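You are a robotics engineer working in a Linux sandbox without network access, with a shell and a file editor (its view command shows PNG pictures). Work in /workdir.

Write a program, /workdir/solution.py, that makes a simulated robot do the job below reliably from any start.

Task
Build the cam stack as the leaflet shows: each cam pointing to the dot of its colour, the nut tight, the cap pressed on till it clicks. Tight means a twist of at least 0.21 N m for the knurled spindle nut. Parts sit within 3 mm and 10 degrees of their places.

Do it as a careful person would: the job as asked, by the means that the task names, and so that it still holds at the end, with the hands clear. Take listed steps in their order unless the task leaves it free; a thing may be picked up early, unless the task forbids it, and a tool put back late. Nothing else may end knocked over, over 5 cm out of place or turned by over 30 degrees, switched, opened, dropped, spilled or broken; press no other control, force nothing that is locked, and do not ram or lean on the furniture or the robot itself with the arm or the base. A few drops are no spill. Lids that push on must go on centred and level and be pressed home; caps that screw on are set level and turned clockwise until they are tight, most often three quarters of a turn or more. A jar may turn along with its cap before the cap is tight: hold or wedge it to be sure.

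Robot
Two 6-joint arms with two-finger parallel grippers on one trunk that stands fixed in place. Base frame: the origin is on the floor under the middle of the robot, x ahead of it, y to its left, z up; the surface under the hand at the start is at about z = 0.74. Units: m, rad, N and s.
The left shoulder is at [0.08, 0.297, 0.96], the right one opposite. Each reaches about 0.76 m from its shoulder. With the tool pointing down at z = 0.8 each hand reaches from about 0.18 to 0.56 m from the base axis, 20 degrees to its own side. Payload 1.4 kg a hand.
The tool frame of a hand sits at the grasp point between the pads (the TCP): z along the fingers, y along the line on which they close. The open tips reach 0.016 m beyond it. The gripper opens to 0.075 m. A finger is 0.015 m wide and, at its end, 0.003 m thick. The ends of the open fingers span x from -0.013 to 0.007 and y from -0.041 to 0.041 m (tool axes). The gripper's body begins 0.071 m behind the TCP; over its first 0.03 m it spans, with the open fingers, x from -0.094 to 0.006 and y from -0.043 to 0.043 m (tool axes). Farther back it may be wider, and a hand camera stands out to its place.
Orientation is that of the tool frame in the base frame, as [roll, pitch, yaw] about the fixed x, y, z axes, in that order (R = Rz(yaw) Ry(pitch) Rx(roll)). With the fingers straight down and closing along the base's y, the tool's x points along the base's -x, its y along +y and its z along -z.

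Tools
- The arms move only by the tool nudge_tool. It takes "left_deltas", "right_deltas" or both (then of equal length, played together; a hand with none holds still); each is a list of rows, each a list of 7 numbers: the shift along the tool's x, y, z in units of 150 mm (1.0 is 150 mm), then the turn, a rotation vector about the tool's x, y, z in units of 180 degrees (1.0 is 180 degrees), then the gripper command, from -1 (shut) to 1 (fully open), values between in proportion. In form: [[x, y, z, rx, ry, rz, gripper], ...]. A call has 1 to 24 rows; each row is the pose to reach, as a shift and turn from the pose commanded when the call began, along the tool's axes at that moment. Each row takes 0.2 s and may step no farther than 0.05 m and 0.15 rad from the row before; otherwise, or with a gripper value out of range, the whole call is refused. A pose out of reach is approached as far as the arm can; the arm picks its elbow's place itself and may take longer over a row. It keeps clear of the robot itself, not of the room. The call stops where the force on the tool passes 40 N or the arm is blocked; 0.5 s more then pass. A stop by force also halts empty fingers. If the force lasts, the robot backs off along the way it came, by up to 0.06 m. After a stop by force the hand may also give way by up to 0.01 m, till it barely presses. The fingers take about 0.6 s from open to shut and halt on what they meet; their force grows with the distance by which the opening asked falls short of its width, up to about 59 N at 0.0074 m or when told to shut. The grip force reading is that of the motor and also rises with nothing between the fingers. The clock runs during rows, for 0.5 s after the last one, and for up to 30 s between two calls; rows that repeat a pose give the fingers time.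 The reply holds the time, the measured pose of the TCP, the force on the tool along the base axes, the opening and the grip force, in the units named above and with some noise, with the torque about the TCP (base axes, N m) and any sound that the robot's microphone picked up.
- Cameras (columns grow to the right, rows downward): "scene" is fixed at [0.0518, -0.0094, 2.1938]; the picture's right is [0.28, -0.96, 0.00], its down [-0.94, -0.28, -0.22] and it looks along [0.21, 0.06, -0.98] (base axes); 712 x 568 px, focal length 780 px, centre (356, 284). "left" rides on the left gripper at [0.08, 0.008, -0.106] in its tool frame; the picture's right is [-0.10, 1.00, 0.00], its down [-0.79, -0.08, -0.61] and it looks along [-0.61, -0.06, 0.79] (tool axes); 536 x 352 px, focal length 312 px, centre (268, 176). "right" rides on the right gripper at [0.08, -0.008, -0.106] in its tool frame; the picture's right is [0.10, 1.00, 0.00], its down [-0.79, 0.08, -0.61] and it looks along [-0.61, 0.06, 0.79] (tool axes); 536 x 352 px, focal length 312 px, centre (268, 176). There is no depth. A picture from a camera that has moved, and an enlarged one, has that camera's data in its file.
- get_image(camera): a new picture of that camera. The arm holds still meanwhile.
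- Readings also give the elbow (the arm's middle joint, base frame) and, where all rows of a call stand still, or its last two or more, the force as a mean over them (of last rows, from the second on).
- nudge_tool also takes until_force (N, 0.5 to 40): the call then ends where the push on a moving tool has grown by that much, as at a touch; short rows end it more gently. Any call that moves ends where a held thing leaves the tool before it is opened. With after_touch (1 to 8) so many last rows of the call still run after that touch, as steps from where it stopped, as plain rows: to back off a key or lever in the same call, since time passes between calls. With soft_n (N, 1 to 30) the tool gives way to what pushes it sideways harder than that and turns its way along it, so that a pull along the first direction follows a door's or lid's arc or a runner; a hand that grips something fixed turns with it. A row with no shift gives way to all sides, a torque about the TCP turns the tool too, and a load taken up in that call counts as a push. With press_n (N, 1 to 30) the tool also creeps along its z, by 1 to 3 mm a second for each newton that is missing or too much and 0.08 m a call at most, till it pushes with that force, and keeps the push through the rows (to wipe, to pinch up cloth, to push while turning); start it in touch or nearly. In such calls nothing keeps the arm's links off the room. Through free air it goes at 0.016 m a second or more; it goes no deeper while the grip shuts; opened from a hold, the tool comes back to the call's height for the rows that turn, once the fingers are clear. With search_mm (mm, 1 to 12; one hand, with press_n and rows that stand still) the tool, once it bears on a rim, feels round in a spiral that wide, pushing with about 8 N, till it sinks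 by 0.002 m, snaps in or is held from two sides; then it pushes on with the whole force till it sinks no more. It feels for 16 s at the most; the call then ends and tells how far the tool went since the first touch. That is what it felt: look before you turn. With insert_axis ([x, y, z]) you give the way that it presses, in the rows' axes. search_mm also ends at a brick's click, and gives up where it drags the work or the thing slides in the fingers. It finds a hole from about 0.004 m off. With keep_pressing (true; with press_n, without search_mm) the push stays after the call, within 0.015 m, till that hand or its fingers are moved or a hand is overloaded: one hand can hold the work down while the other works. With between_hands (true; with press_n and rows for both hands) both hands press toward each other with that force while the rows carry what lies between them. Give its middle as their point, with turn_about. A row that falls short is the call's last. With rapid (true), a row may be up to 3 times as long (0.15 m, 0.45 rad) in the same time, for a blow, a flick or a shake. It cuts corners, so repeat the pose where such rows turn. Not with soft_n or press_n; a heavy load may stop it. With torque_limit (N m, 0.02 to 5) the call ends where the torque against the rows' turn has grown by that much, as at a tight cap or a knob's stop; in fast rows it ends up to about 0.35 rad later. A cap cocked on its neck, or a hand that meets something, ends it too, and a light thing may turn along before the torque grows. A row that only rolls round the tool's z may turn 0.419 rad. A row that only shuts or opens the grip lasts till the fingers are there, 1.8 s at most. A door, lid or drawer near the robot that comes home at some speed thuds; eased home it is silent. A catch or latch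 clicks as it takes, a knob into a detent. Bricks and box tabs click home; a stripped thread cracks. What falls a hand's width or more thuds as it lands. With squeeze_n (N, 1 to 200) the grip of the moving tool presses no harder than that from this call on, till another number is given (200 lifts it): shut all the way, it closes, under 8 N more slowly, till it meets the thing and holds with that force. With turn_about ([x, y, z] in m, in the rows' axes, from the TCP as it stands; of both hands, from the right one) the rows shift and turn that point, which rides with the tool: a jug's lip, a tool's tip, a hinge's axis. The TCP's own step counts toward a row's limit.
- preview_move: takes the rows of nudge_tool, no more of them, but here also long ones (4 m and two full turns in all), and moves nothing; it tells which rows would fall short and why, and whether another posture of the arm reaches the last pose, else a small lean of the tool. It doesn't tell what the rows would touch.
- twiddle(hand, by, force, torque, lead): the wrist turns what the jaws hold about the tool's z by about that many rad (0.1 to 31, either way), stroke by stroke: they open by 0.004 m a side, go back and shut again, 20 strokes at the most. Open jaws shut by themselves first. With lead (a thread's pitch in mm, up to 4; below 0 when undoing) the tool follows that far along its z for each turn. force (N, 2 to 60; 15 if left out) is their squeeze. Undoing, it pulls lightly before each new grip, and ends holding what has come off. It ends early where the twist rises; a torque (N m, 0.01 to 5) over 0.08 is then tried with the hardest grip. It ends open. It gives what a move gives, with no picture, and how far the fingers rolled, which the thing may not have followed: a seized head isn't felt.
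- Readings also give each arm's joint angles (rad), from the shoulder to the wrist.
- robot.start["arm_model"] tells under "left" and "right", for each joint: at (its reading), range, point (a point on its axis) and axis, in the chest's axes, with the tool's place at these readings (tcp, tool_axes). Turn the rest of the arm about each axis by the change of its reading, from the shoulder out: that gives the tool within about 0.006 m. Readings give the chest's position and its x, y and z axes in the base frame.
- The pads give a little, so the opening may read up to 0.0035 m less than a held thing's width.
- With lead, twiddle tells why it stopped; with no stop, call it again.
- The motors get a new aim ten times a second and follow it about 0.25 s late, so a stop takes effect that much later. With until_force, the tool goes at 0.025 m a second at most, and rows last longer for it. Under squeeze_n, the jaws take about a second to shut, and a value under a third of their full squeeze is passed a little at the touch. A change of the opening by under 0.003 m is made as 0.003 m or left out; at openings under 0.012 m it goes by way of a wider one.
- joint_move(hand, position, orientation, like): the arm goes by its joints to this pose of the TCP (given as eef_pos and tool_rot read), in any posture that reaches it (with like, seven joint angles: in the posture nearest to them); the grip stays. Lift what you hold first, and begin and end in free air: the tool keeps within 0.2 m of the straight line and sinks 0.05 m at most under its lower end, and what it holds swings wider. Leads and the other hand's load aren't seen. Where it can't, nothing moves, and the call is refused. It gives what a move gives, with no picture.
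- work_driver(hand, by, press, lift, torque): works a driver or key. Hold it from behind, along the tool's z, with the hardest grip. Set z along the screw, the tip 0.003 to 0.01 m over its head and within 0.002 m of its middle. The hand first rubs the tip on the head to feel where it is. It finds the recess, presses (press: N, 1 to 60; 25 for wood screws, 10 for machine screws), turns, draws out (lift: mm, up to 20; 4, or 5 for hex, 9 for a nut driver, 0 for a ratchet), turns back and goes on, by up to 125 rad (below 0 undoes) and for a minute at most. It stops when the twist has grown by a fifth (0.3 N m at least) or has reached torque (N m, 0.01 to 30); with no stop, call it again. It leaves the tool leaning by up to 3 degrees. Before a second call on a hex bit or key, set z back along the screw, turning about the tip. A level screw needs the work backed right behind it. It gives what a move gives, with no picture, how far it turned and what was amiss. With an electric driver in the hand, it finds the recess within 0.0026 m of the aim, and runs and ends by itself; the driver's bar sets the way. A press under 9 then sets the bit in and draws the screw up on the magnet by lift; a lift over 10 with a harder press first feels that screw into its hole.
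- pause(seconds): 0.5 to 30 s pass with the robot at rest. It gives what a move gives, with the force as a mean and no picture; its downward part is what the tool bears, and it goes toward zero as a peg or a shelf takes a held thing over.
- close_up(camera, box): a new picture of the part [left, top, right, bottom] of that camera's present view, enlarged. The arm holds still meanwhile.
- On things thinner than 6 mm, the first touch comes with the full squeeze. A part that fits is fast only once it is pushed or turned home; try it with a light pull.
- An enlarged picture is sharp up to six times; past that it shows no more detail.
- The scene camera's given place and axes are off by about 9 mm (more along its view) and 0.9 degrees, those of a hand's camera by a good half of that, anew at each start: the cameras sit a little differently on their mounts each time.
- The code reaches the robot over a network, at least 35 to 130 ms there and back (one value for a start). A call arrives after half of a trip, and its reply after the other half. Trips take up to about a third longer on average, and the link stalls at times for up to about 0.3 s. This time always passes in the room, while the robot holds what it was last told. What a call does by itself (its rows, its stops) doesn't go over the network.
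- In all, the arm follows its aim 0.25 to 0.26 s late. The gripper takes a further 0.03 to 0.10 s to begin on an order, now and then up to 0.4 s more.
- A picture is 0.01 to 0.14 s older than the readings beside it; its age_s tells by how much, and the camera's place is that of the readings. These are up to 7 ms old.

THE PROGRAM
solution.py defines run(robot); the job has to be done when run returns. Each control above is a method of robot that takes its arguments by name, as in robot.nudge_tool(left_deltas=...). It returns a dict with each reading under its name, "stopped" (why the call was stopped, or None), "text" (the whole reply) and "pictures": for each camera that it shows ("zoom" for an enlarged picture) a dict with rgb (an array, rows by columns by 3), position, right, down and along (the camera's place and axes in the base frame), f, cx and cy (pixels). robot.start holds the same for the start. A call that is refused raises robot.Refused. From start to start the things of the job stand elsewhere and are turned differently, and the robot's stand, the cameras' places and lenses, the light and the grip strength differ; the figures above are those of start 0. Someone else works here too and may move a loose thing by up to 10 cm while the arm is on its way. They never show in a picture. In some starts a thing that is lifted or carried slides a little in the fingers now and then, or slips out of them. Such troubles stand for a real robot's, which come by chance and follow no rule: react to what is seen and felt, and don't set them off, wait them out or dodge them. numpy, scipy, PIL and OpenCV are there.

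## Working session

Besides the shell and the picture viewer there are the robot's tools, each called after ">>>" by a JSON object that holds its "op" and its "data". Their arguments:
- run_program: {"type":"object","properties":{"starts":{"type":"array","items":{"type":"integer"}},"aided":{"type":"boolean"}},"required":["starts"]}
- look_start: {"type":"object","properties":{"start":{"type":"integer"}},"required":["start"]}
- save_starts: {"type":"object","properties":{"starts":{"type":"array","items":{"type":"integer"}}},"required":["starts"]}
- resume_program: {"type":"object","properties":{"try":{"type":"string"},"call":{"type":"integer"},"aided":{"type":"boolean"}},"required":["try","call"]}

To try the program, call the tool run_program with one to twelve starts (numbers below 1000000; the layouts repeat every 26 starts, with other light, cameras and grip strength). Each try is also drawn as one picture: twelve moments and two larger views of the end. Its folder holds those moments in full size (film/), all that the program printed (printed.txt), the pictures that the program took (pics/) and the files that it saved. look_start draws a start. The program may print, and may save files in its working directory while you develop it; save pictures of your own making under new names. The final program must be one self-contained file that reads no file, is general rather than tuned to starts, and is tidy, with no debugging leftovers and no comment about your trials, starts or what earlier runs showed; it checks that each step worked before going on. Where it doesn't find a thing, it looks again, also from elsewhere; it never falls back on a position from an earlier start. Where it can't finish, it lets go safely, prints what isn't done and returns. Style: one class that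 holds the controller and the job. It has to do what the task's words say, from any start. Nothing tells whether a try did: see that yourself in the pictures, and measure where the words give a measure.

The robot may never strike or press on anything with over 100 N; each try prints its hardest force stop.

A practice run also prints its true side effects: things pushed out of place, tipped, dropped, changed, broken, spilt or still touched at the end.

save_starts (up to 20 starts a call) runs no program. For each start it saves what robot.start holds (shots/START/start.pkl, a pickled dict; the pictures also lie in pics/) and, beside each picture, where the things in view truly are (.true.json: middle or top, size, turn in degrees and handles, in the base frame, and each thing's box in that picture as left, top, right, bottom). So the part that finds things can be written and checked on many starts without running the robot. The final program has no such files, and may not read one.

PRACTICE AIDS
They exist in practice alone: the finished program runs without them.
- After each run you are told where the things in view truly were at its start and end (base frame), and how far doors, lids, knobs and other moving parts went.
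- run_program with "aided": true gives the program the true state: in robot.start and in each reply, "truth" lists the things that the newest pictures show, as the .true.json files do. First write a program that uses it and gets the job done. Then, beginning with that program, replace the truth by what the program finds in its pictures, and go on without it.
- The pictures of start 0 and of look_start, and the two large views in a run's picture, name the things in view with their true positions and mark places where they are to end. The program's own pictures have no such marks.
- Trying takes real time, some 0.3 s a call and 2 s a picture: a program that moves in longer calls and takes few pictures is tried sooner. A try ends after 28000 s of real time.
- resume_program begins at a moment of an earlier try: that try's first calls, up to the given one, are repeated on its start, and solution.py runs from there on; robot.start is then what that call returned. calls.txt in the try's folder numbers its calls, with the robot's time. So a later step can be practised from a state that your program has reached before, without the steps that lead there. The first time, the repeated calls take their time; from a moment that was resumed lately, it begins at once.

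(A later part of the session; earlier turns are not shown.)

View /tmp/m1.png

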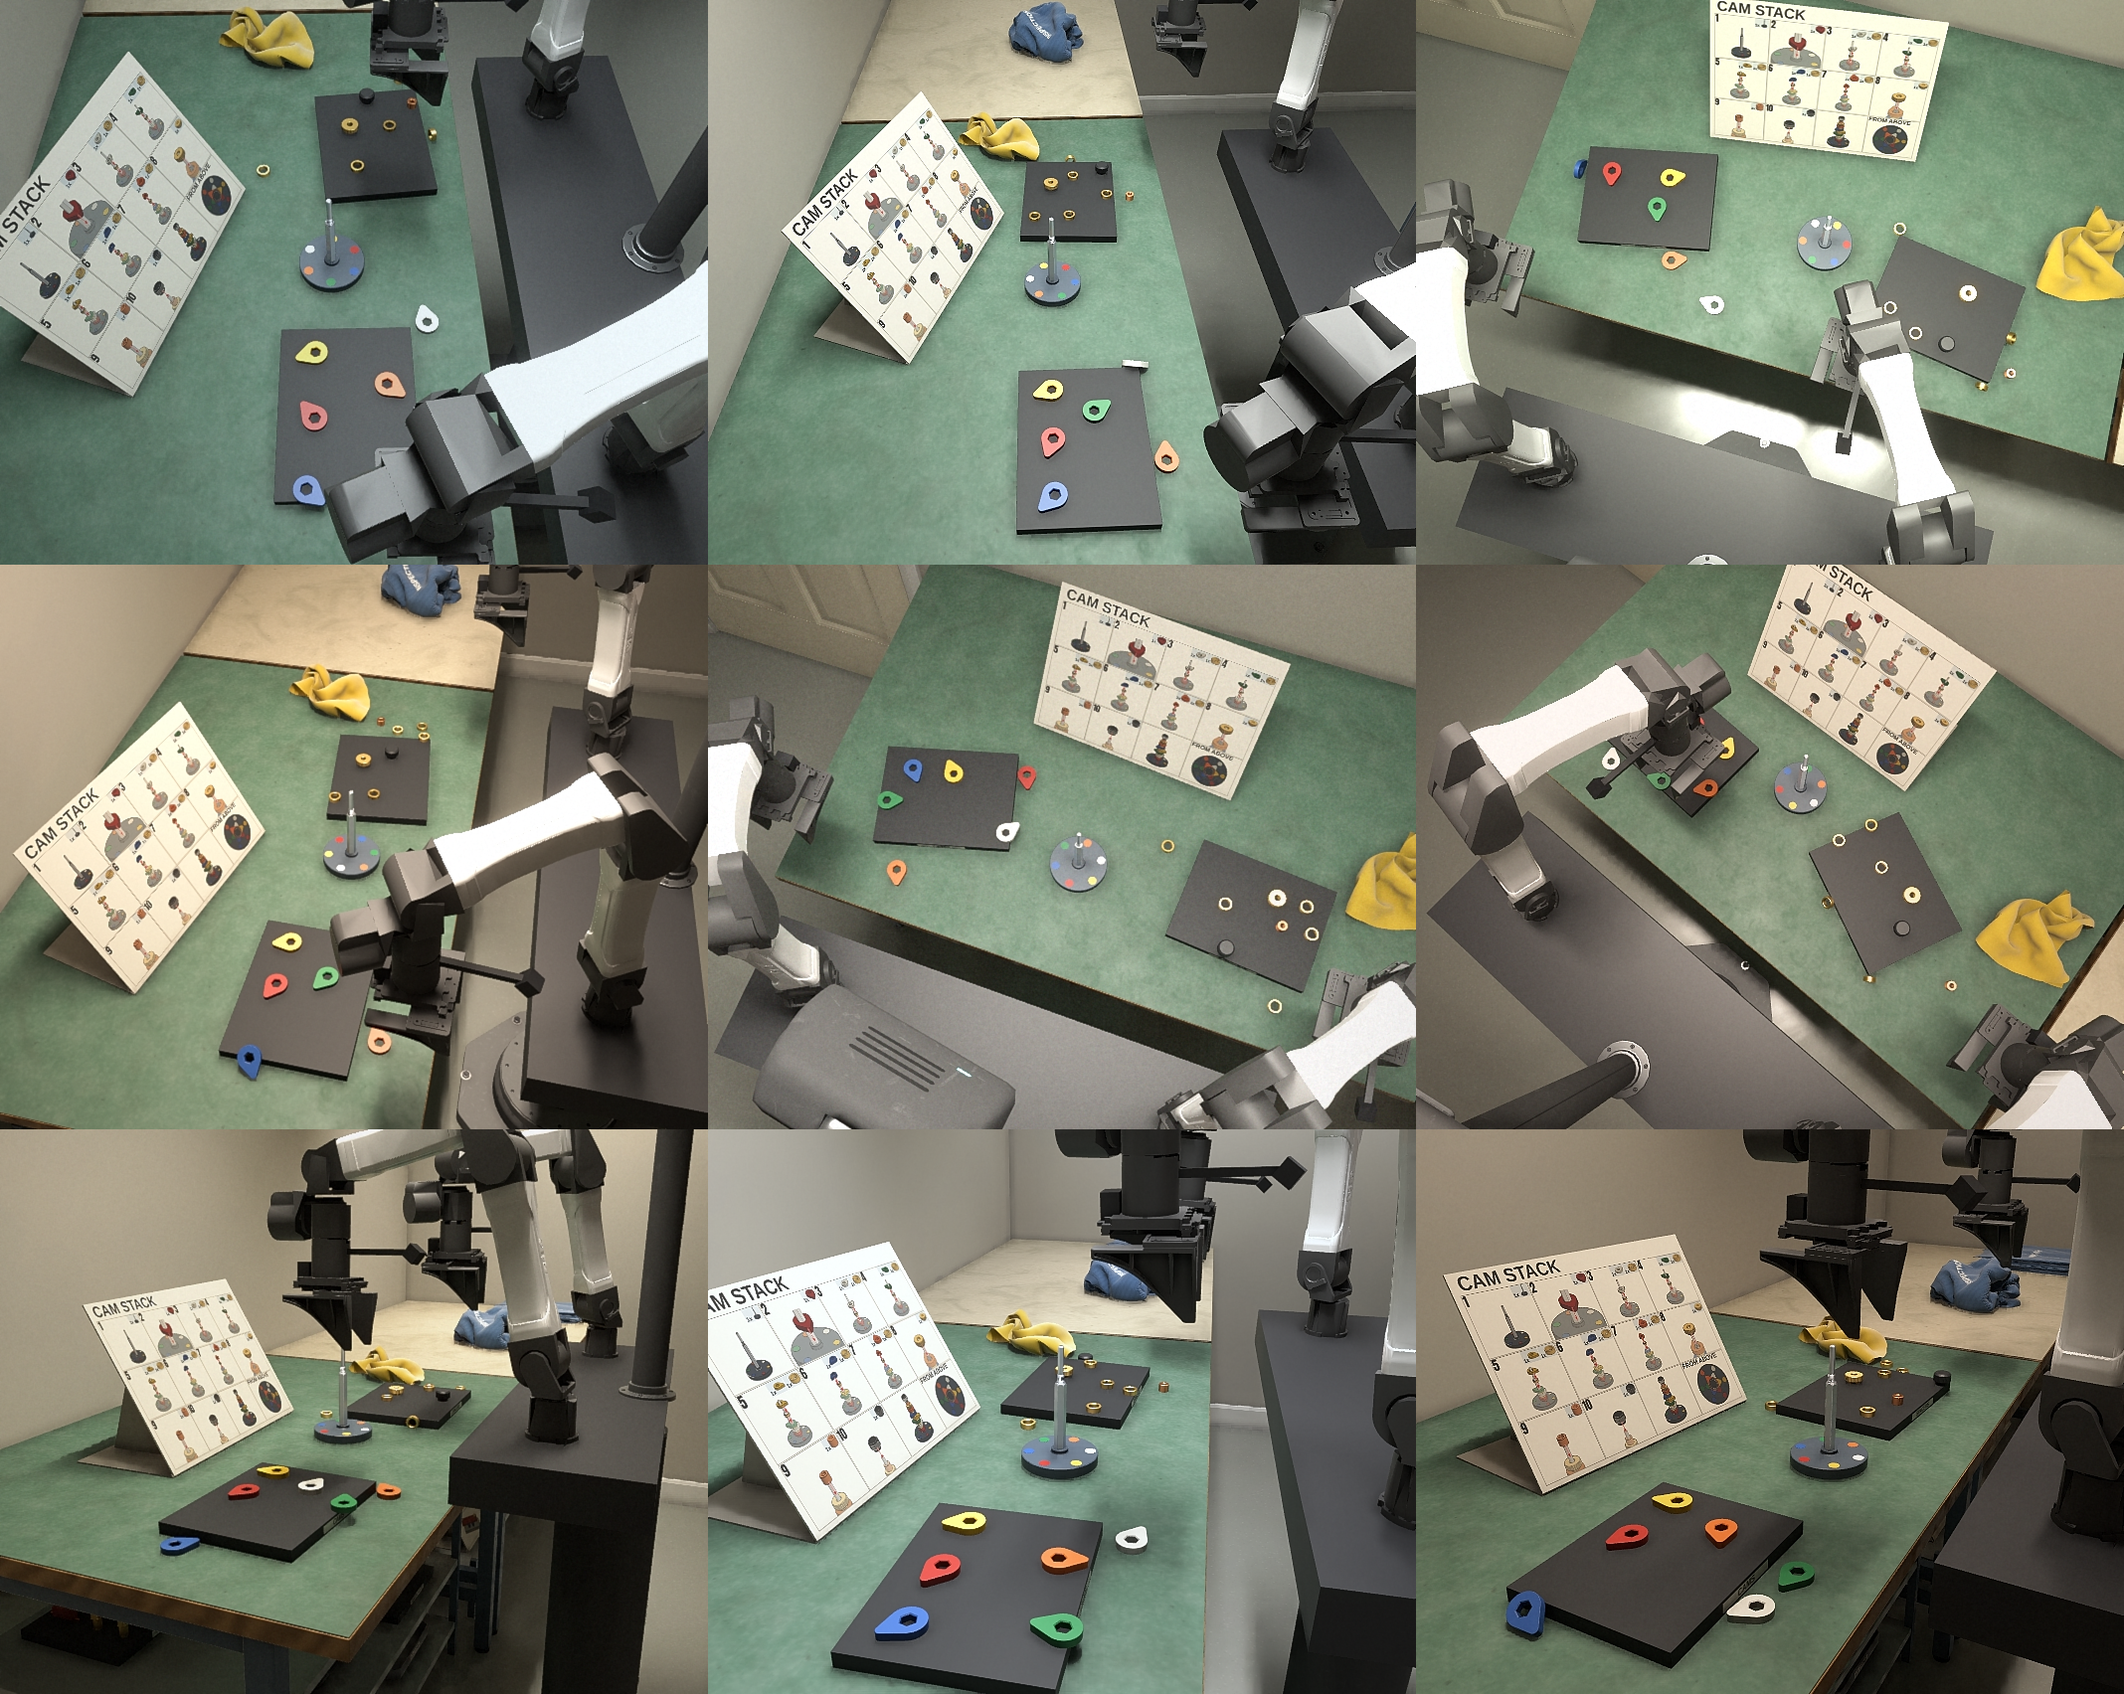

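View /tmp/m2.png

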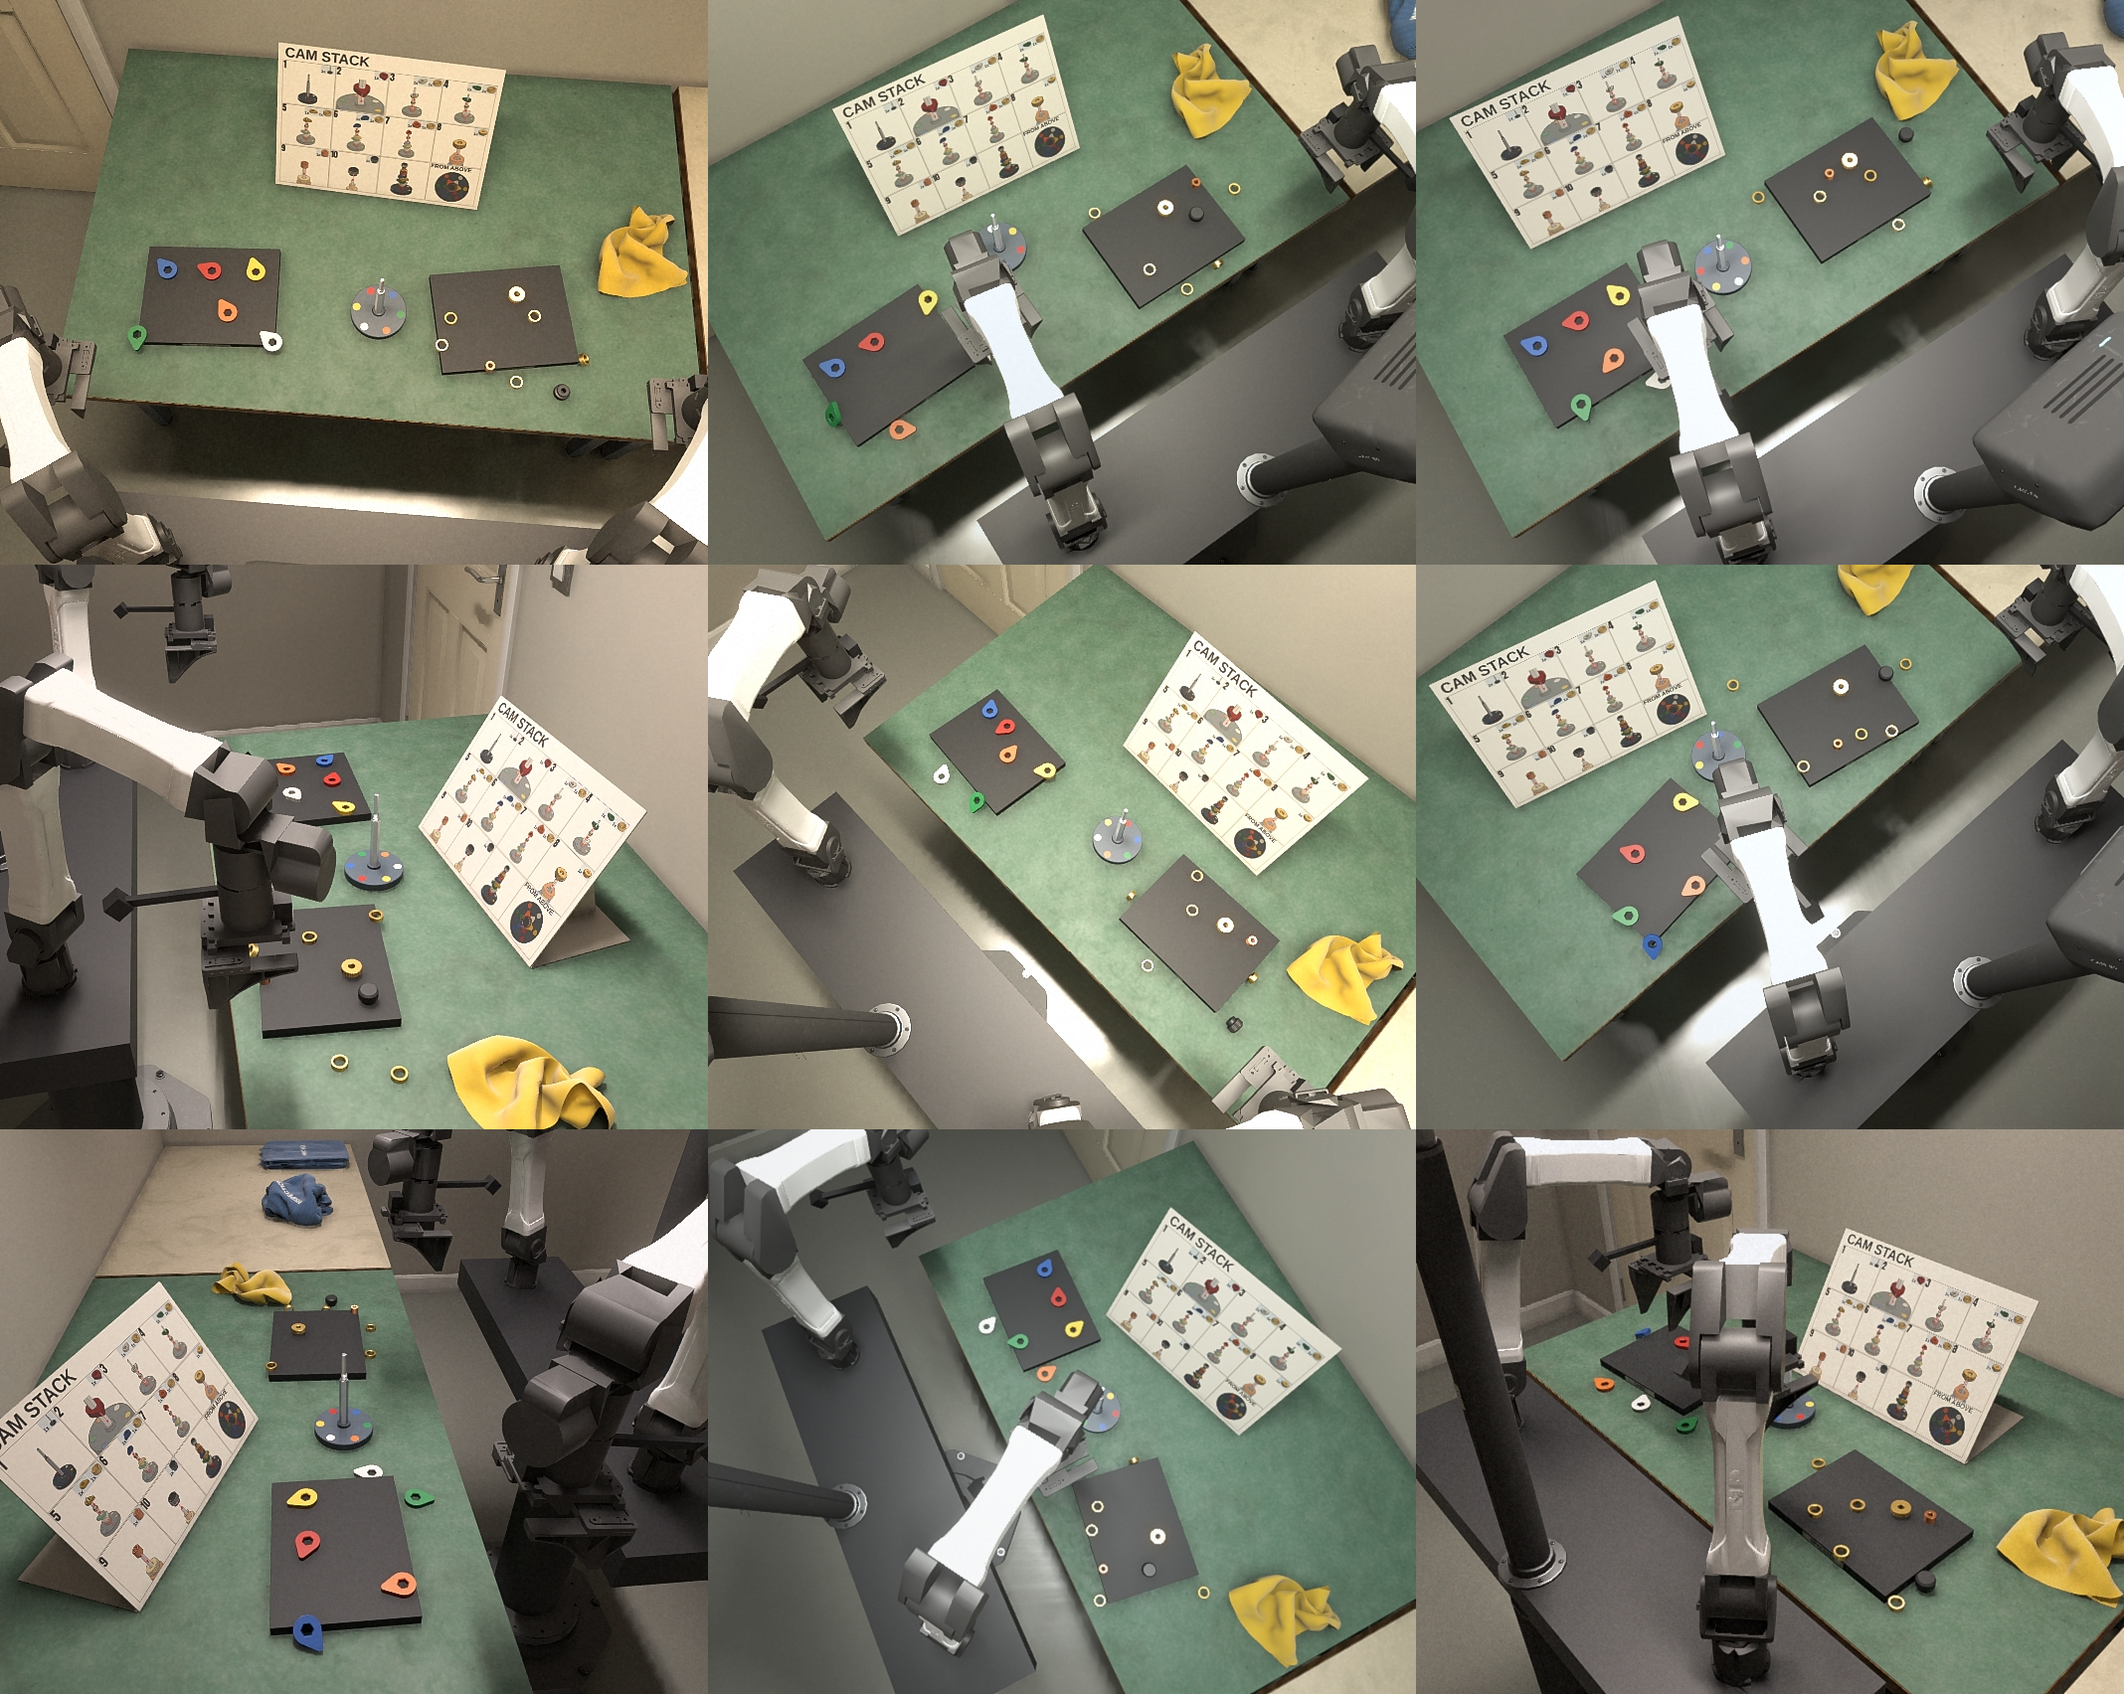

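```bash
cd /workdir; python3 -c "
import json,pickle
import numpy as np
for s in range(40):
    d=json.load(open(f'shots/{s}/pics/000_scene.true.json'))['things']
    st=pickle.load(open(f'shots/{s}/start.pkl','rb'))
    n=lambda t:t['name'].replace('brass spacer ','').replace('spindle ','').replace('knurled ','').replace('bronze bearing ','').replace('black ','')
    print(s,len(d),sum('ring' == n(t) for t in d),[(t['centre'],t['yaw']) for t in d if n(t)=='stand'],np.round(st['pictures']['scene']['position'],2),st['pictures']['scene']['f'],st['pictures']['left']['f'],'; '.join(f\"{n(t)} T{t['tilt']}\" for t in d if t['tilt']))
"
```

```text
0 16 5 [([0.532, 0.128, 0.826], -39.0)] [ 0.05 -0.01  2.19] 780.3 312.3 yellow cam T90; blue cam T26
1 16 5 [([0.573, 0.028, 0.826], 112.0)] [-0.11 -0.82  1.15] 608.3 312.3 ring T53; blue cam T50; ring T54
2 16 4 [([0.522, -0.062, 0.826], 38.0)] [0.32 1.14 1.55] 780.3 312.3 green cam T32; blue cam T25
3 16 5 [([0.47, 0.017, 0.826], 66.0)] [ 0.2  -1.    1.87] 732.7 312.3 blue cam T25
4 16 4 [([0.469, -0.002, 0.826], -152.0)] [0.06 0.69 1.37] 685.4 312.3 orange cam T22
5 16 5 [([0.437, 0.07, 0.826], -87.0)] [-0.05  0.15  2.14] 780.3 312.3 white cam T24; green cam T47
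6 16 5 [([0.522, -0.103, 0.826], 68.0)] [ 0.08 -0.16  2.18] 780.3 312.3 
7 16 5 [([0.553, 0.081, 0.826], 25.0)] [ 0.15 -0.22  2.15] 780.3 312.3 
8 16 5 [([0.588, -0.06, 0.826], 49.0)] [ 0.1  -0.22  1.84] 553.6 312.3 white cam T51; green cam T27; ring T90; blue cam T36
9 16 4 [([0.431, -0.058, 0.826], -92.0)] [0.41 0.54 1.65] 653.4 312.3 ring T90
10 16 5 [([0.548, -0.084, 0.826], -68.0)] [0.56 0.68 1.57] 583.6 312.3 white cam T55; ring T90
11 16 5 [([0.599, -0.031, 0.826], -20.0)] [ 0.15 -0.06  2.19] 767.0 312.3 ring T90; ring T56; blue cam T90; sleeve T180
12 16 5 [([0.503, -0.018, 0.826], 15.0)] [0.28 0.97 1.81] 780.3 312.3 blue cam T38
13 16 5 [([0.45, -0.004, 0.826], -124.0)] [ 0.02 -0.14  2.15] 780.3 312.3 
14 16 5 [([0.548, 0.104, 0.826], -163.0)] [ 0.2  -0.1   1.84] 563.5 312.3 ring T53; ring T90
15 16 5 [([0.469, 0.067, 0.826], 122.0)] [-0.09  1.32  1.17] 780.3 312.3 ring T90
16 16 5 [([0.447, 0.05, 0.826], 133.0)] [0.27 0.91 1.19] 693.1 312.3 ring T180
17 16 5 [([0.413, 0.085, 0.826], 123.0)] [0.03 0.94 1.19] 752.4 312.3 blue cam T34
18 16 5 [([0.547, -0.017, 0.826], 84.0)] [0.03 0.   2.17] 780.3 312.3 ring T46; ring T180; cap T180
19 16 5 [([0.591, 0.131, 0.826], -70.0)] [0.05 0.34 2.17] 770.3 312.3 green cam T47; ring T90
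20 16 5 [([0.505, 0.071, 0.826], 131.0)] [0.07 0.27 2.12] 780.3 312.3 ring T180; ring T54
21 16 5 [([0.577, -0.014, 0.826], -73.0)] [ 0.27 -1.11  1.6 ] 780.3 312.3 ring T54
22 16 5 [([0.533, -0.017, 0.826], 73.0)] [ 0.16 -0.21  1.81] 521.5 312.3 ring T90; green cam T26; ring T90; cap T90
23 16 5 [([0.595, 0.042, 0.826], 79.0)] [0.12 0.34 2.17] 763.2 312.3 blue cam T30
24 16 5 [([0.481, 0.033, 0.826], -8.0)] [0.55 0.84 1.45] 588.4 312.3 ring T90; blue cam T35; ring T90
25 16 5 [([0.509, -0.023, 0.826], 19.0)] [ 0.3  -0.24  1.85] 499.2 312.3 ring T90
26 16 5 [([0.533, 0.128, 0.826], -39.0)] [-0.27 -0.74  1.64] 780.3 312.3 yellow cam T90; blue cam T26
27 16 5 [([0.573, 0.028, 0.826], 111.0)] [0.16 0.11 1.85] 615.0 312.3 ring T53; blue cam T50; ring T54
28 16 4 [([0.522, -0.063, 0.826], 38.0)] [0.39 0.78 1.48] 619.1 312.3 green cam T32; blue cam T25
29 16 5 [([0.47, 0.017, 0.826], 66.0)] [ 0.2  -1.06  1.8 ] 751.4 312.3 blue cam T25
30 16 5 [([0.469, -0.002, 0.826], -152.0)] [0.11 0.7  1.37] 721.0 312.3 orange cam T22
31 16 5 [([0.437, 0.07, 0.826], -87.0)] [ 0.25 -0.7   1.51] 576.2 312.3 white cam T24; green cam T47
32 16 5 [([0.522, -0.103, 0.826], 68.0)] [ 0.08 -0.13  1.81] 549.9 312.3 
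33 16 5 [([0.553, 0.081, 0.826], 25.0)] [ 0.14 -0.29  2.14] 667.2 312.3 
34 16 5 [([0.588, -0.06, 0.826], 49.0)] [0.19 0.14 1.86] 576.0 312.3 white cam T51; green cam T27; ring T90; blue cam T36
35 16 5 [([0.431, -0.058, 0.826], -92.0)] [0.18 0.84 1.1 ] 734.7 312.3 ring T90
36 16 5 [([0.548, -0.084, 0.826], -68.0)] [0.65 0.9  1.1 ] 756.1 312.3 white cam T55; ring T90
37 16 5 [([0.599, -0.031, 0.826], -20.0)] [ 0.43 -0.81  1.42] 557.5 312.3 ring T90; ring T56; blue cam T90; sleeve T180
38 16 5 [([0.503, -0.018, 0.826], 15.0)] [0.16 1.09 1.6 ] 780.3 312.3 blue cam T38
39 16 5 [([0.45, -0.004, 0.826], -124.0)] [ 0.16 -0.87  1.12] 745.1 312.3 
```

```bash
cd /workdir; cat > solution.py <<'E'
import numpy as np
from PIL import Image
def run(robot):
    print([a for a in dir(robot) if not a.startswith('_')])
    print(robot.start.keys())
    def z(name,cam,box):
        r=robot.close_up(camera=cam,box=box)
        p=r['pictures']['zoom']
        print(name,r['text'],{k:(v if k!='rgb' else v.shape) for k,v in p.items()})
        Image.fromarray(p['rgb']).save(name+'.png')
    z('leaf','scene',[270,35,515,215])
    z('leaf1','scene',[275,55,400,150])
    z('leaf2','scene',[385,60,510,155])
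    z('leaf3','scene',[275,120,400,215])
    z('leaf4','scene',[380,120,505,215])
    z('stand','scene',[330,270,440,350])
    z('cams','scene',[120,240,300,370])
    z('rings','scene',[430,270,610,410])
    z('lh','left',[180,100,360,220])
    r=robot.get_image(camera='left'); print(r['text'],r.keys())
    r=robot.nudge_tool(left_deltas=[[0,0,0,0,0,0,-1]]*4); print(r['text'],r.keys(),r['pictures'].keys())
    r=robot.preview_move(left_deltas=[[-3,0,1,0,0,0,-1]]); print(r['text'],r.keys(),r['pictures'].keys())
E
```

```text
(no output)
```

>>> {"op": "run_program", "data": {"starts": [18], "aided": true}}

```text
start 18: the program ran to its end; ended at 6 s after 12 calls; force stops 0; side effects: none; picture: runs/003_start18/film.png
truly, at the start (base frame, m): spindle stand middle [0.547, -0.017, 0.826], turned 84.0 degrees; red cam middle [0.603, 0.319, 0.762], turned 73.0 degrees; brass spacer ring middle [0.484, -0.141, 0.762], turned -84.0 degrees; white cam middle [0.469, 0.183, 0.762], turned 53.0 degrees; brass spacer ring middle [0.481, -0.412, 0.752], turned -153.0 degrees; green cam middle [0.454, 0.433, 0.762], turned -173.0 degrees; brass spacer ring middle [0.557, -0.316, 0.762], turned -89.0 degrees; yellow cam middle [0.612, 0.229, 0.762], turned 22.0 degrees; brass spacer ring middle [0.54, -0.156, 0.762], turned -177.0 degrees; blue cam middle [0.601, 0.403, 0.762], turned 47.0 degrees; brass spacer ring middle [0.429, -0.285, 0.744], turned -152.0 degrees; orange cam middle [0.522, 0.274, 0.762], turned 37.0 degrees; bronze bearing sleeve middle [0.45, -0.231, 0.765], turned 144.0 degrees; knurled spindle nut middle [0.597, -0.281, 0.765], turned -81.0 degrees; black spindle cap middle [0.415, -0.369, 0.751], turned 112.0 degrees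; black parts board middle [0.555, 0.31, 0.749], turned -87.0 degrees
truly, at the end (base frame, m): spindle stand middle [0.547, -0.017, 0.826], turned 84.0 degrees; red cam middle [0.603, 0.319, 0.762], turned 73.0 degrees; brass spacer ring middle [0.484, -0.141, 0.762], turned -84.0 degrees; white cam middle [0.469, 0.183, 0.762], turned 53.0 degrees; brass spacer ring middle [0.481, -0.412, 0.752], turned -153.0 degrees; green cam middle [0.454, 0.433, 0.762], turned -173.0 degrees; brass spacer ring middle [0.557, -0.316, 0.762], turned -89.0 degrees; yellow cam middle [0.612, 0.229, 0.762], turned 22.0 degrees; brass spacer ring middle [0.54, -0.156, 0.762], turned -177.0 degrees; blue cam middle [0.601, 0.403, 0.762], turned 47.0 degrees; brass spacer ring middle [0.429, -0.285, 0.744], turned -152.0 degrees; orange cam middle [0.522, 0.274, 0.762], turned 37.0 degrees; bronze bearing sleeve middle [0.45, -0.231, 0.765], turned 144.0 degrees; knurled spindle nut middle [0.597, -0.281, 0.765], turned -81.0 degrees; black spindle cap middle [0.415, -0.369, 0.751], turned 112.0 degrees; black parts board middle [0.555, 0.31, 0.749], turned -87.0 degrees
4]), 'right': array([ 0.0753, -0.9972,  0.    ]), 'down': array([-0.9279, -0.0701, -0.3662]), 'along': array([ 0.3651,  0.0276, -0.9305]), 'f': 3086.5, 'cx': 933.5, 'cy': 200.9, 'age_s': 0.1, 'rgb': (568, 712, 3)}
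rings 3.96 times; it has an f, cx and cy of its own {'position': array([0.0315, 0.0046, 2.1664]), 'right': array([ 0.0753, -0.9972,  0.    ]), 'down': array([-0.9279, -0.0701, -0.3662]), 'along': array([ 0.3651,  0.0276, -0.9305]), 'f': 3086.5, 'cx': -292.7, 'cy': 62.5, 'age_s': 0.102, 'rgb': (568, 712, 3)}
lh 2.93 times; it has an f, cx and cy of its own {'position': array([0.1838, 0.4701, 1.0961]), 'right': array([0.0868, 0.9963, 0.0023]), 'down': array([ 0.7968, -0.0709,  0.6001]), 'along': array([ 0.598 , -0.0503, -0.8   ]), 'f': 916.1, 'cx': 262.1, 'cy': 222.9, 'age_s': 0.11, 'rgb': (352, 536, 3)}
taken dict_keys(['stopped', 'text', 'taken', 'truth', 'pictures'])
time: 5.4
left_eef_pos: [0.2621, 0.463, 0.9888]
left_tool_rot: [3.138, -0.014, -3.131]
left_wrist_force: [-0.3, 0.7, -0.7]
left_mean force: [-0.08, -0.07, 0.06]
left_moment: [0.0, 0.01, -0.01]
left_gripper_width: 0.0
left_grasp_force: 44.5
left_joint angles: [-0.579, 0.098, 0.0, 1.691, 1.363, 1.581, -0.569]
left_elbow: [0.0979, 0.325, 1.223]
right_eef_pos: [0.2647, -0.465, 1.0198]
right_tool_rot: [-3.131, -0.007, 3.131]
right_wrist_force: [0.1, -0.4, 0.4]
right_mean force: [-0.01, 0.25, -0.23]
right_moment: [0.01, -0.03, -0.02]
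right_gripper_width: 0.075
right_grasp_force: 0.1
right_joint angles: [-0.579, 0.112, 0.0, 1.552, 1.48, 1.583, -0.569]
right_elbow: [0.101, -0.3271, 1.222]
left joints allow a turn about the tool's z of: [1.396, -2.793]
chest position: [-0.0002, -0.0, 0.96]
chest axes: [[1.0, 0.0, 0.0], [0.0, 1.0, 0.0], [0.0, 0.0, 1.0]] dict_keys(['stopped', 'text', 'time', 'left_eef_pos', 'left_tool_rot', 'left_wrist_force', 'left_mean force', 'left_moment', 'left_gripper_width', 'left_grasp_force', 'left_joint angles', 'left_elbow', 'right_eef_pos', 'right_tool_rot', 'right_wrist_force', 'right_mean force', 'right_moment', 'right_gripper_width', 'right_grasp_force', 'right_joint angles', 'right_elbow', "left joints allow a turn about the tool's z of", 'chest position', 'chest axes', 'truth', 'pictures']) dict_keys([])
left hand would fall short: row 1 (row 1: joint 4 at its end (1 is at the shoulder); short by 0.25 m and 0.0 rad; no clear posture reaches the last pose from here) dict_keys(['stopped', 'text', 'left hand would fall short', 'truth', 'pictures']) dict_keys([])
```

```bash
cd /workdir; ls -R runs/003_start18; head -c 1500 runs/003_start18/printed.txt; cat runs/003_start18/calls.txt; cd runs/003_start18; python3 -c "
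from PIL import Image
W=Image.new('RGB',(712*2,568*2))
for i in range(4): W.paste(Image.open(f'leaf{i+1}.png'),((i%2)*712,(i//2)*568))
W.save('/tmp/a.png')
W=Image.new('RGB',(712*2,568*2))
for i,n in enumerate(['stand','cams','rings','lh']): W.paste(Image.open(f'{n}.png'),((i%2)*712,(i//2)*568))
W.save('/tmp/b.png')
"
```

```text
runs/003_start18:
calls.txt
cams.png
film
film.png
leaf.png
leaf1.png
leaf2.png
leaf3.png
leaf4.png
lh.png
pics
printed.txt
rings.png
solution.py
stand.png

runs/003_start18/film:
00_0s.png
01_0s.png
02_0s.png
03_5s.png
04_5s.png
05_5s.png
06_5s.png
07_5s.png
08_5s.png
09_6s.png
10_6s.png
11_6s.png

runs/003_start18/pics:
000_left.json
000_left.png
000_right.json
000_right.png
000_scene.json
000_scene.png
001_zoom.json
001_zoom.png
002_zoom.json
002_zoom.png
003_zoom.json
003_zoom.png
004_zoom.json
004_zoom.png
005_zoom.json
005_zoom.png
006_zoom.json
006_zoom.png
007_zoom.json
007_zoom.png
008_zoom.json
008_zoom.png
009_zoom.json
009_zoom.png
010_left.json
010_left.png
['Refused', 'start']
dict_keys(['stopped', 'text', 'time', 'left_eef_pos', 'left_tool_rot', 'left_wrist_force', 'left_moment', 'left_gripper_width', 'left_grasp_force', 'left_joint angles', 'left_elbow', 'right_eef_pos', 'right_tool_rot', 'right_wrist_force', 'right_moment', 'right_gripper_width', 'right_grasp_force', 'right_joint angles', 'right_elbow', 'chest position', 'chest axes', 'truth', 'pictures', 'arm_model'])
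leaf 2.91 times; it has an f, cx and cy of its own {'position': array([0.0315, 0.0046, 2.1664]), 'right': array([ 0.0753, -0.9972,  0.    ]), 'down': array([-0.9279, -0.0701, -0.3662]), 'along': array([ 0.3651,  0.0276, -0.9305]), 'f': 2267.6, 'cx': 249.9, 'cy': 746.1, 'age_s': 0.132, 'rgb': (568, 712, 3)}
leaf1 5.70 times; it has an f, cx and cy of its own {'position': array([0.0315, 0.0046, 2.1664]), 'right': array([ 0.0753, -0.9972,  0.    ]), 'down': array([-0.9279, -0.0701, -0.3662]), 'along': array([ 0.3651,  0.0276, -0.9305]), 'f': 4444.5, 'cx': 461.4, 'cy': 1317.8, 'age_s': 0.101, 'rgb': (568, 712, 3)}
leaf2 5.70 times; it has an f, cx and cy of its own {'position': array([0.0315, 0.0046, 2.1664]), 'right': array([ 0.0753, -0.9972,  0.    ]), 'down': array([-0.9279, -0.0701, -0.3662]), 'along': array([ 0.3651,  0.0276, -0.9305]), 'f': 4444.5, 'cx': -165.2, 'cy': 1289.3, 'age_s': 0.114, 'rgb': (568, 712, 3)}
leaf3 5.70 times; it has an f, cx and cy of its own {'position': array([0.0315, 0.0046, 2.1664]), 'right': array([ 0.0753, -0.9972,  0.    ]), 'dow1 0.1 s close_up
2 0.5 s close_up
3 0.8 s close_up
4 1.2 s close_up
5 1.6 s close_up
6 2.0 s close_up
7 2.4 s close_up
8 2.9 s close_up
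9 3.3 s close_up
10 3.5 s get_image
11 5.4 s nudge_tool
12 5.5 s preview_move
```

View /tmp/a.png

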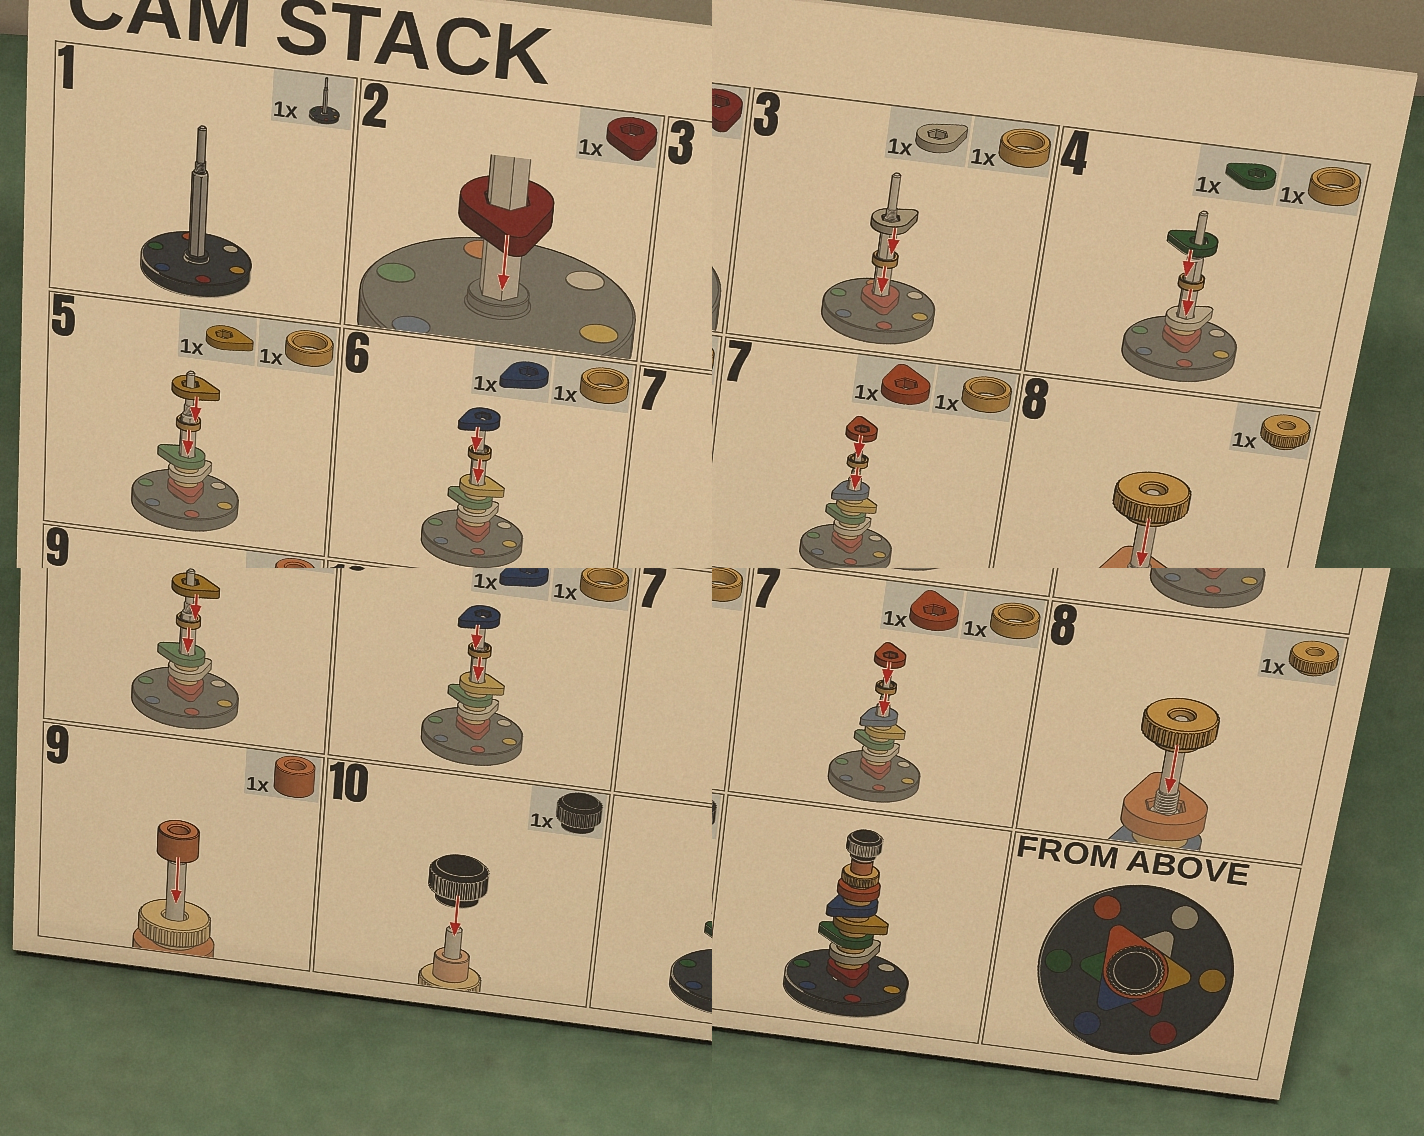

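View /tmp/b.png

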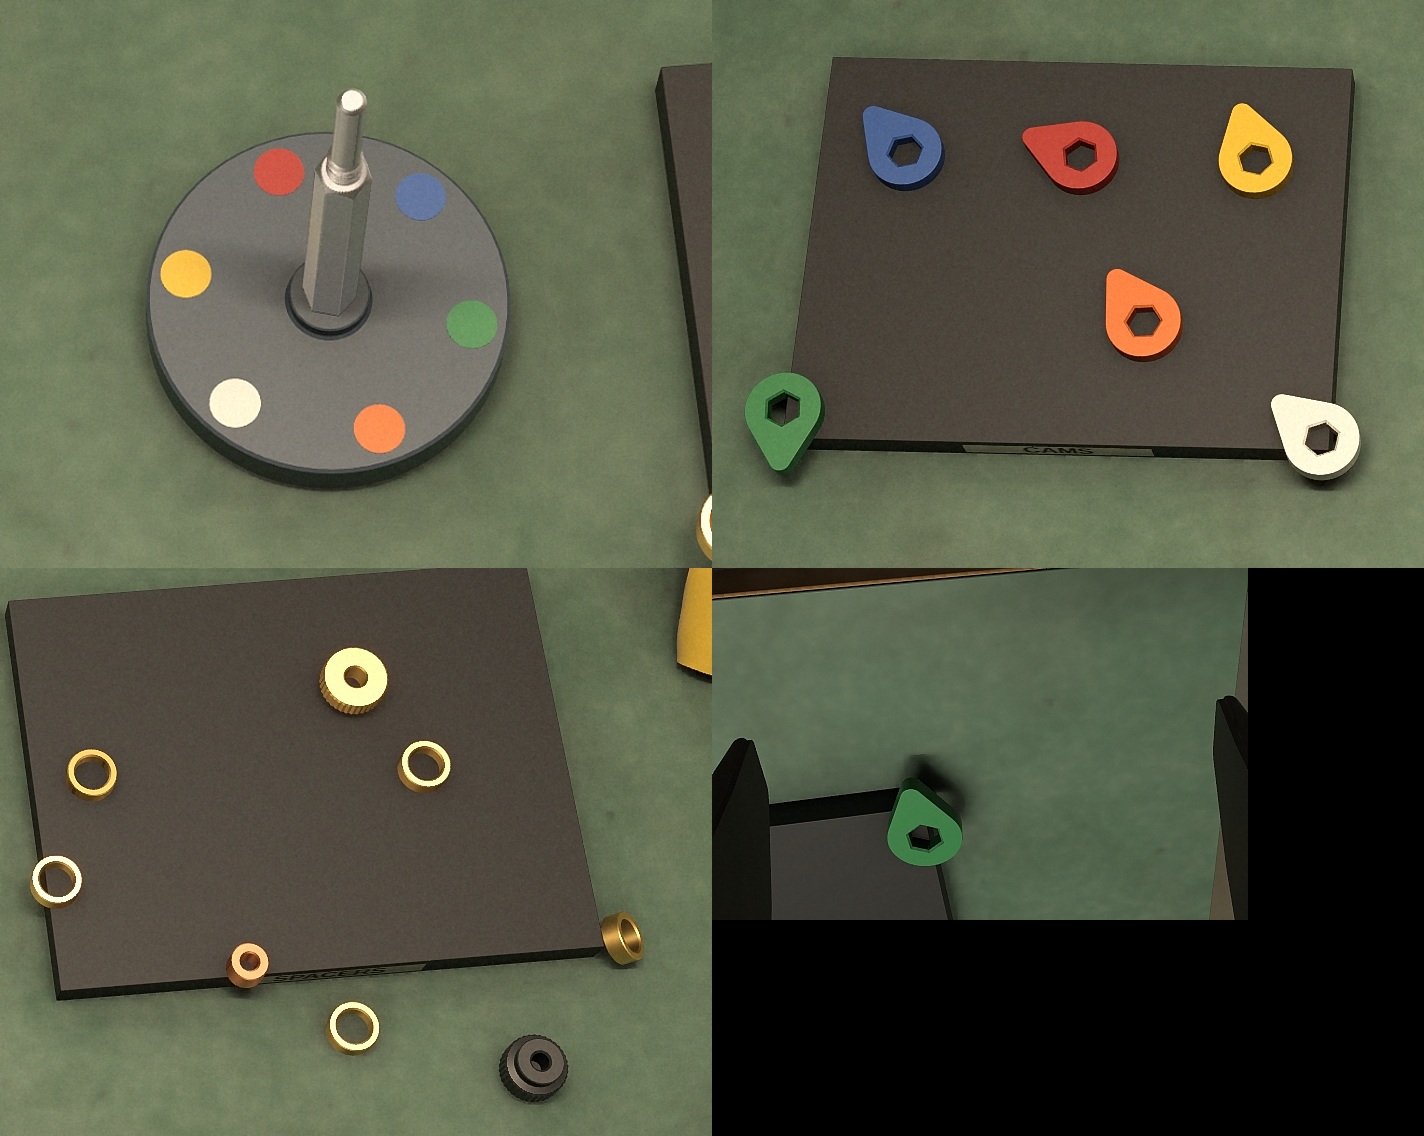

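```bash
mkdir -p /workdir/dev; cd /workdir/dev; cat > kin0.py <<'E'
import pickle, numpy as np
from scipy.spatial.transform import Rotation as Rot
np.set_printoptions(precision=4,suppress=True)
for s in (0,1,18):
  st=pickle.load(open(f'../shots/{s}/start.pkl','rb'))
  for side in ('left','right'):
    m=st['arm_model'][side]
    def fk(q):
        R=np.eye(3);t=np.zeros(3);pts=[];axs=[]
        for i in range(7):
            a=np.array(m['axis'][i]);p=np.array(m['point'][i])
            pts.append(R@p+t);axs.append(R@a)
            if i==2: continue
            Ri=Rot.from_rotvec(a/np.linalg.norm(a)*(q[i]-m['at'][i])).as_matrix()
            t=R@(p-Ri@p)+t;R=R@Ri
        return R@np.array(m['tcp'])+t,R@np.array(m['tool_axes']).T,np.array(pts),np.array(axs)
    p,R,pts,axs=fk([0,0,0,np.pi/2,np.pi/2,np.pi/2,0])
    print(s,side,p,R.T.ravel());print(np.c_[pts,axs]) if s==0 else None
    print(st['chest position'],st[side+'_eef_pos'],m['tcp'])
E
python3 kin0.py
cd ..; python3 -c "
from PIL import Image
import numpy as np,cv2
W=Image.new('RGB',(536*3,352*3))
for i,s in enumerate([1,2,4,7,9,11,14,19,22]):
    W.paste(Image.open(f'shots/{s}/pics/000_'+('left' if i%2 else 'right')+'.png'),((i%3)*536,(i//3)*352))
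W.save('/tmp/a.png')"
```

```text
0 left [0.281  0.3    0.0837] [-1.     -0.     -0.0001 -0.      1.     -0.0001  0.0001 -0.0001 -1.    ]
[[ 0.06    0.3    -0.0409  0.      0.     -1.    ]
 [ 0.08    0.3     0.      0.      1.      0.    ]
 [ 0.08    0.3     0.      0.      0.      0.    ]
 [ 0.08    0.3     0.264   0.      1.      0.    ]
 [ 0.325   0.3     0.324   0.      1.      0.    ]
 [ 0.3645  0.3     0.25    1.     -0.      0.0001]
 [ 0.325   0.3     0.2147 -0.0001  0.0001  1.    ]]
[-0.0, 0.0001, 0.9599] [0.2952, 0.2635, 1.0182] [0.2955, 0.2633, 0.0584]
0 right [ 0.281  -0.3     0.0836] [-1.     -0.0001  0.0001 -0.      1.      0.0001 -0.0001  0.0001 -1.    ]
[[ 0.06   -0.3    -0.0409  0.      0.      1.    ]
 [ 0.08   -0.2999 -0.      0.      1.      0.    ]
 [ 0.08   -0.2999 -0.      0.      0.      0.    ]
 [ 0.0801 -0.3     0.264   0.      1.      0.    ]
 [ 0.325  -0.3     0.324   0.      1.      0.    ]
 [ 0.3645 -0.3     0.25   -1.      0.0001  0.0002]
 [ 0.3251 -0.3     0.2147 -0.0001  0.0001 -1.    ]]
[-0.0, 0.0001, 0.9599] [0.2964, -0.4094, 0.966] [0.2961, -0.4095, 0.0059]
1 left [0.281  0.3    0.0837] [-1.     -0.     -0.0001 -0.0001  1.     -0.      0.0001  0.     -1.    ]
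[-0.0001, -0.0, 0.9601] [0.2698, 0.4545, 1.0024] [0.2701, 0.4542, 0.0424]
1 right [ 0.281  -0.3     0.0837] [-1.      0.0001  0.0002  0.0001  1.     -0.     -0.0002  0.0001 -1.    ]
[-0.0001, -0.0, 0.9601] [0.258, -0.4729, 0.9671] [0.2578, -0.4731, 0.0072]
18 left [0.281  0.3    0.0837] [-1.     -0.      0.0001  0.      1.     -0.0001 -0.0002 -0.0001 -1.    ]
[-0.0002, -0.0, 0.96] [0.2621, 0.463, 0.9888] [0.2622, 0.4628, 0.0287]
18 right [ 0.281  -0.3     0.0837] [-1.     -0.      0.     -0.0001  1.     -0.     -0.     -0.     -1.    ]
[-0.0002, -0.0, 0.96] [0.2647, -0.465, 1.0198] [0.2648, -0.465, 0.0597]
```

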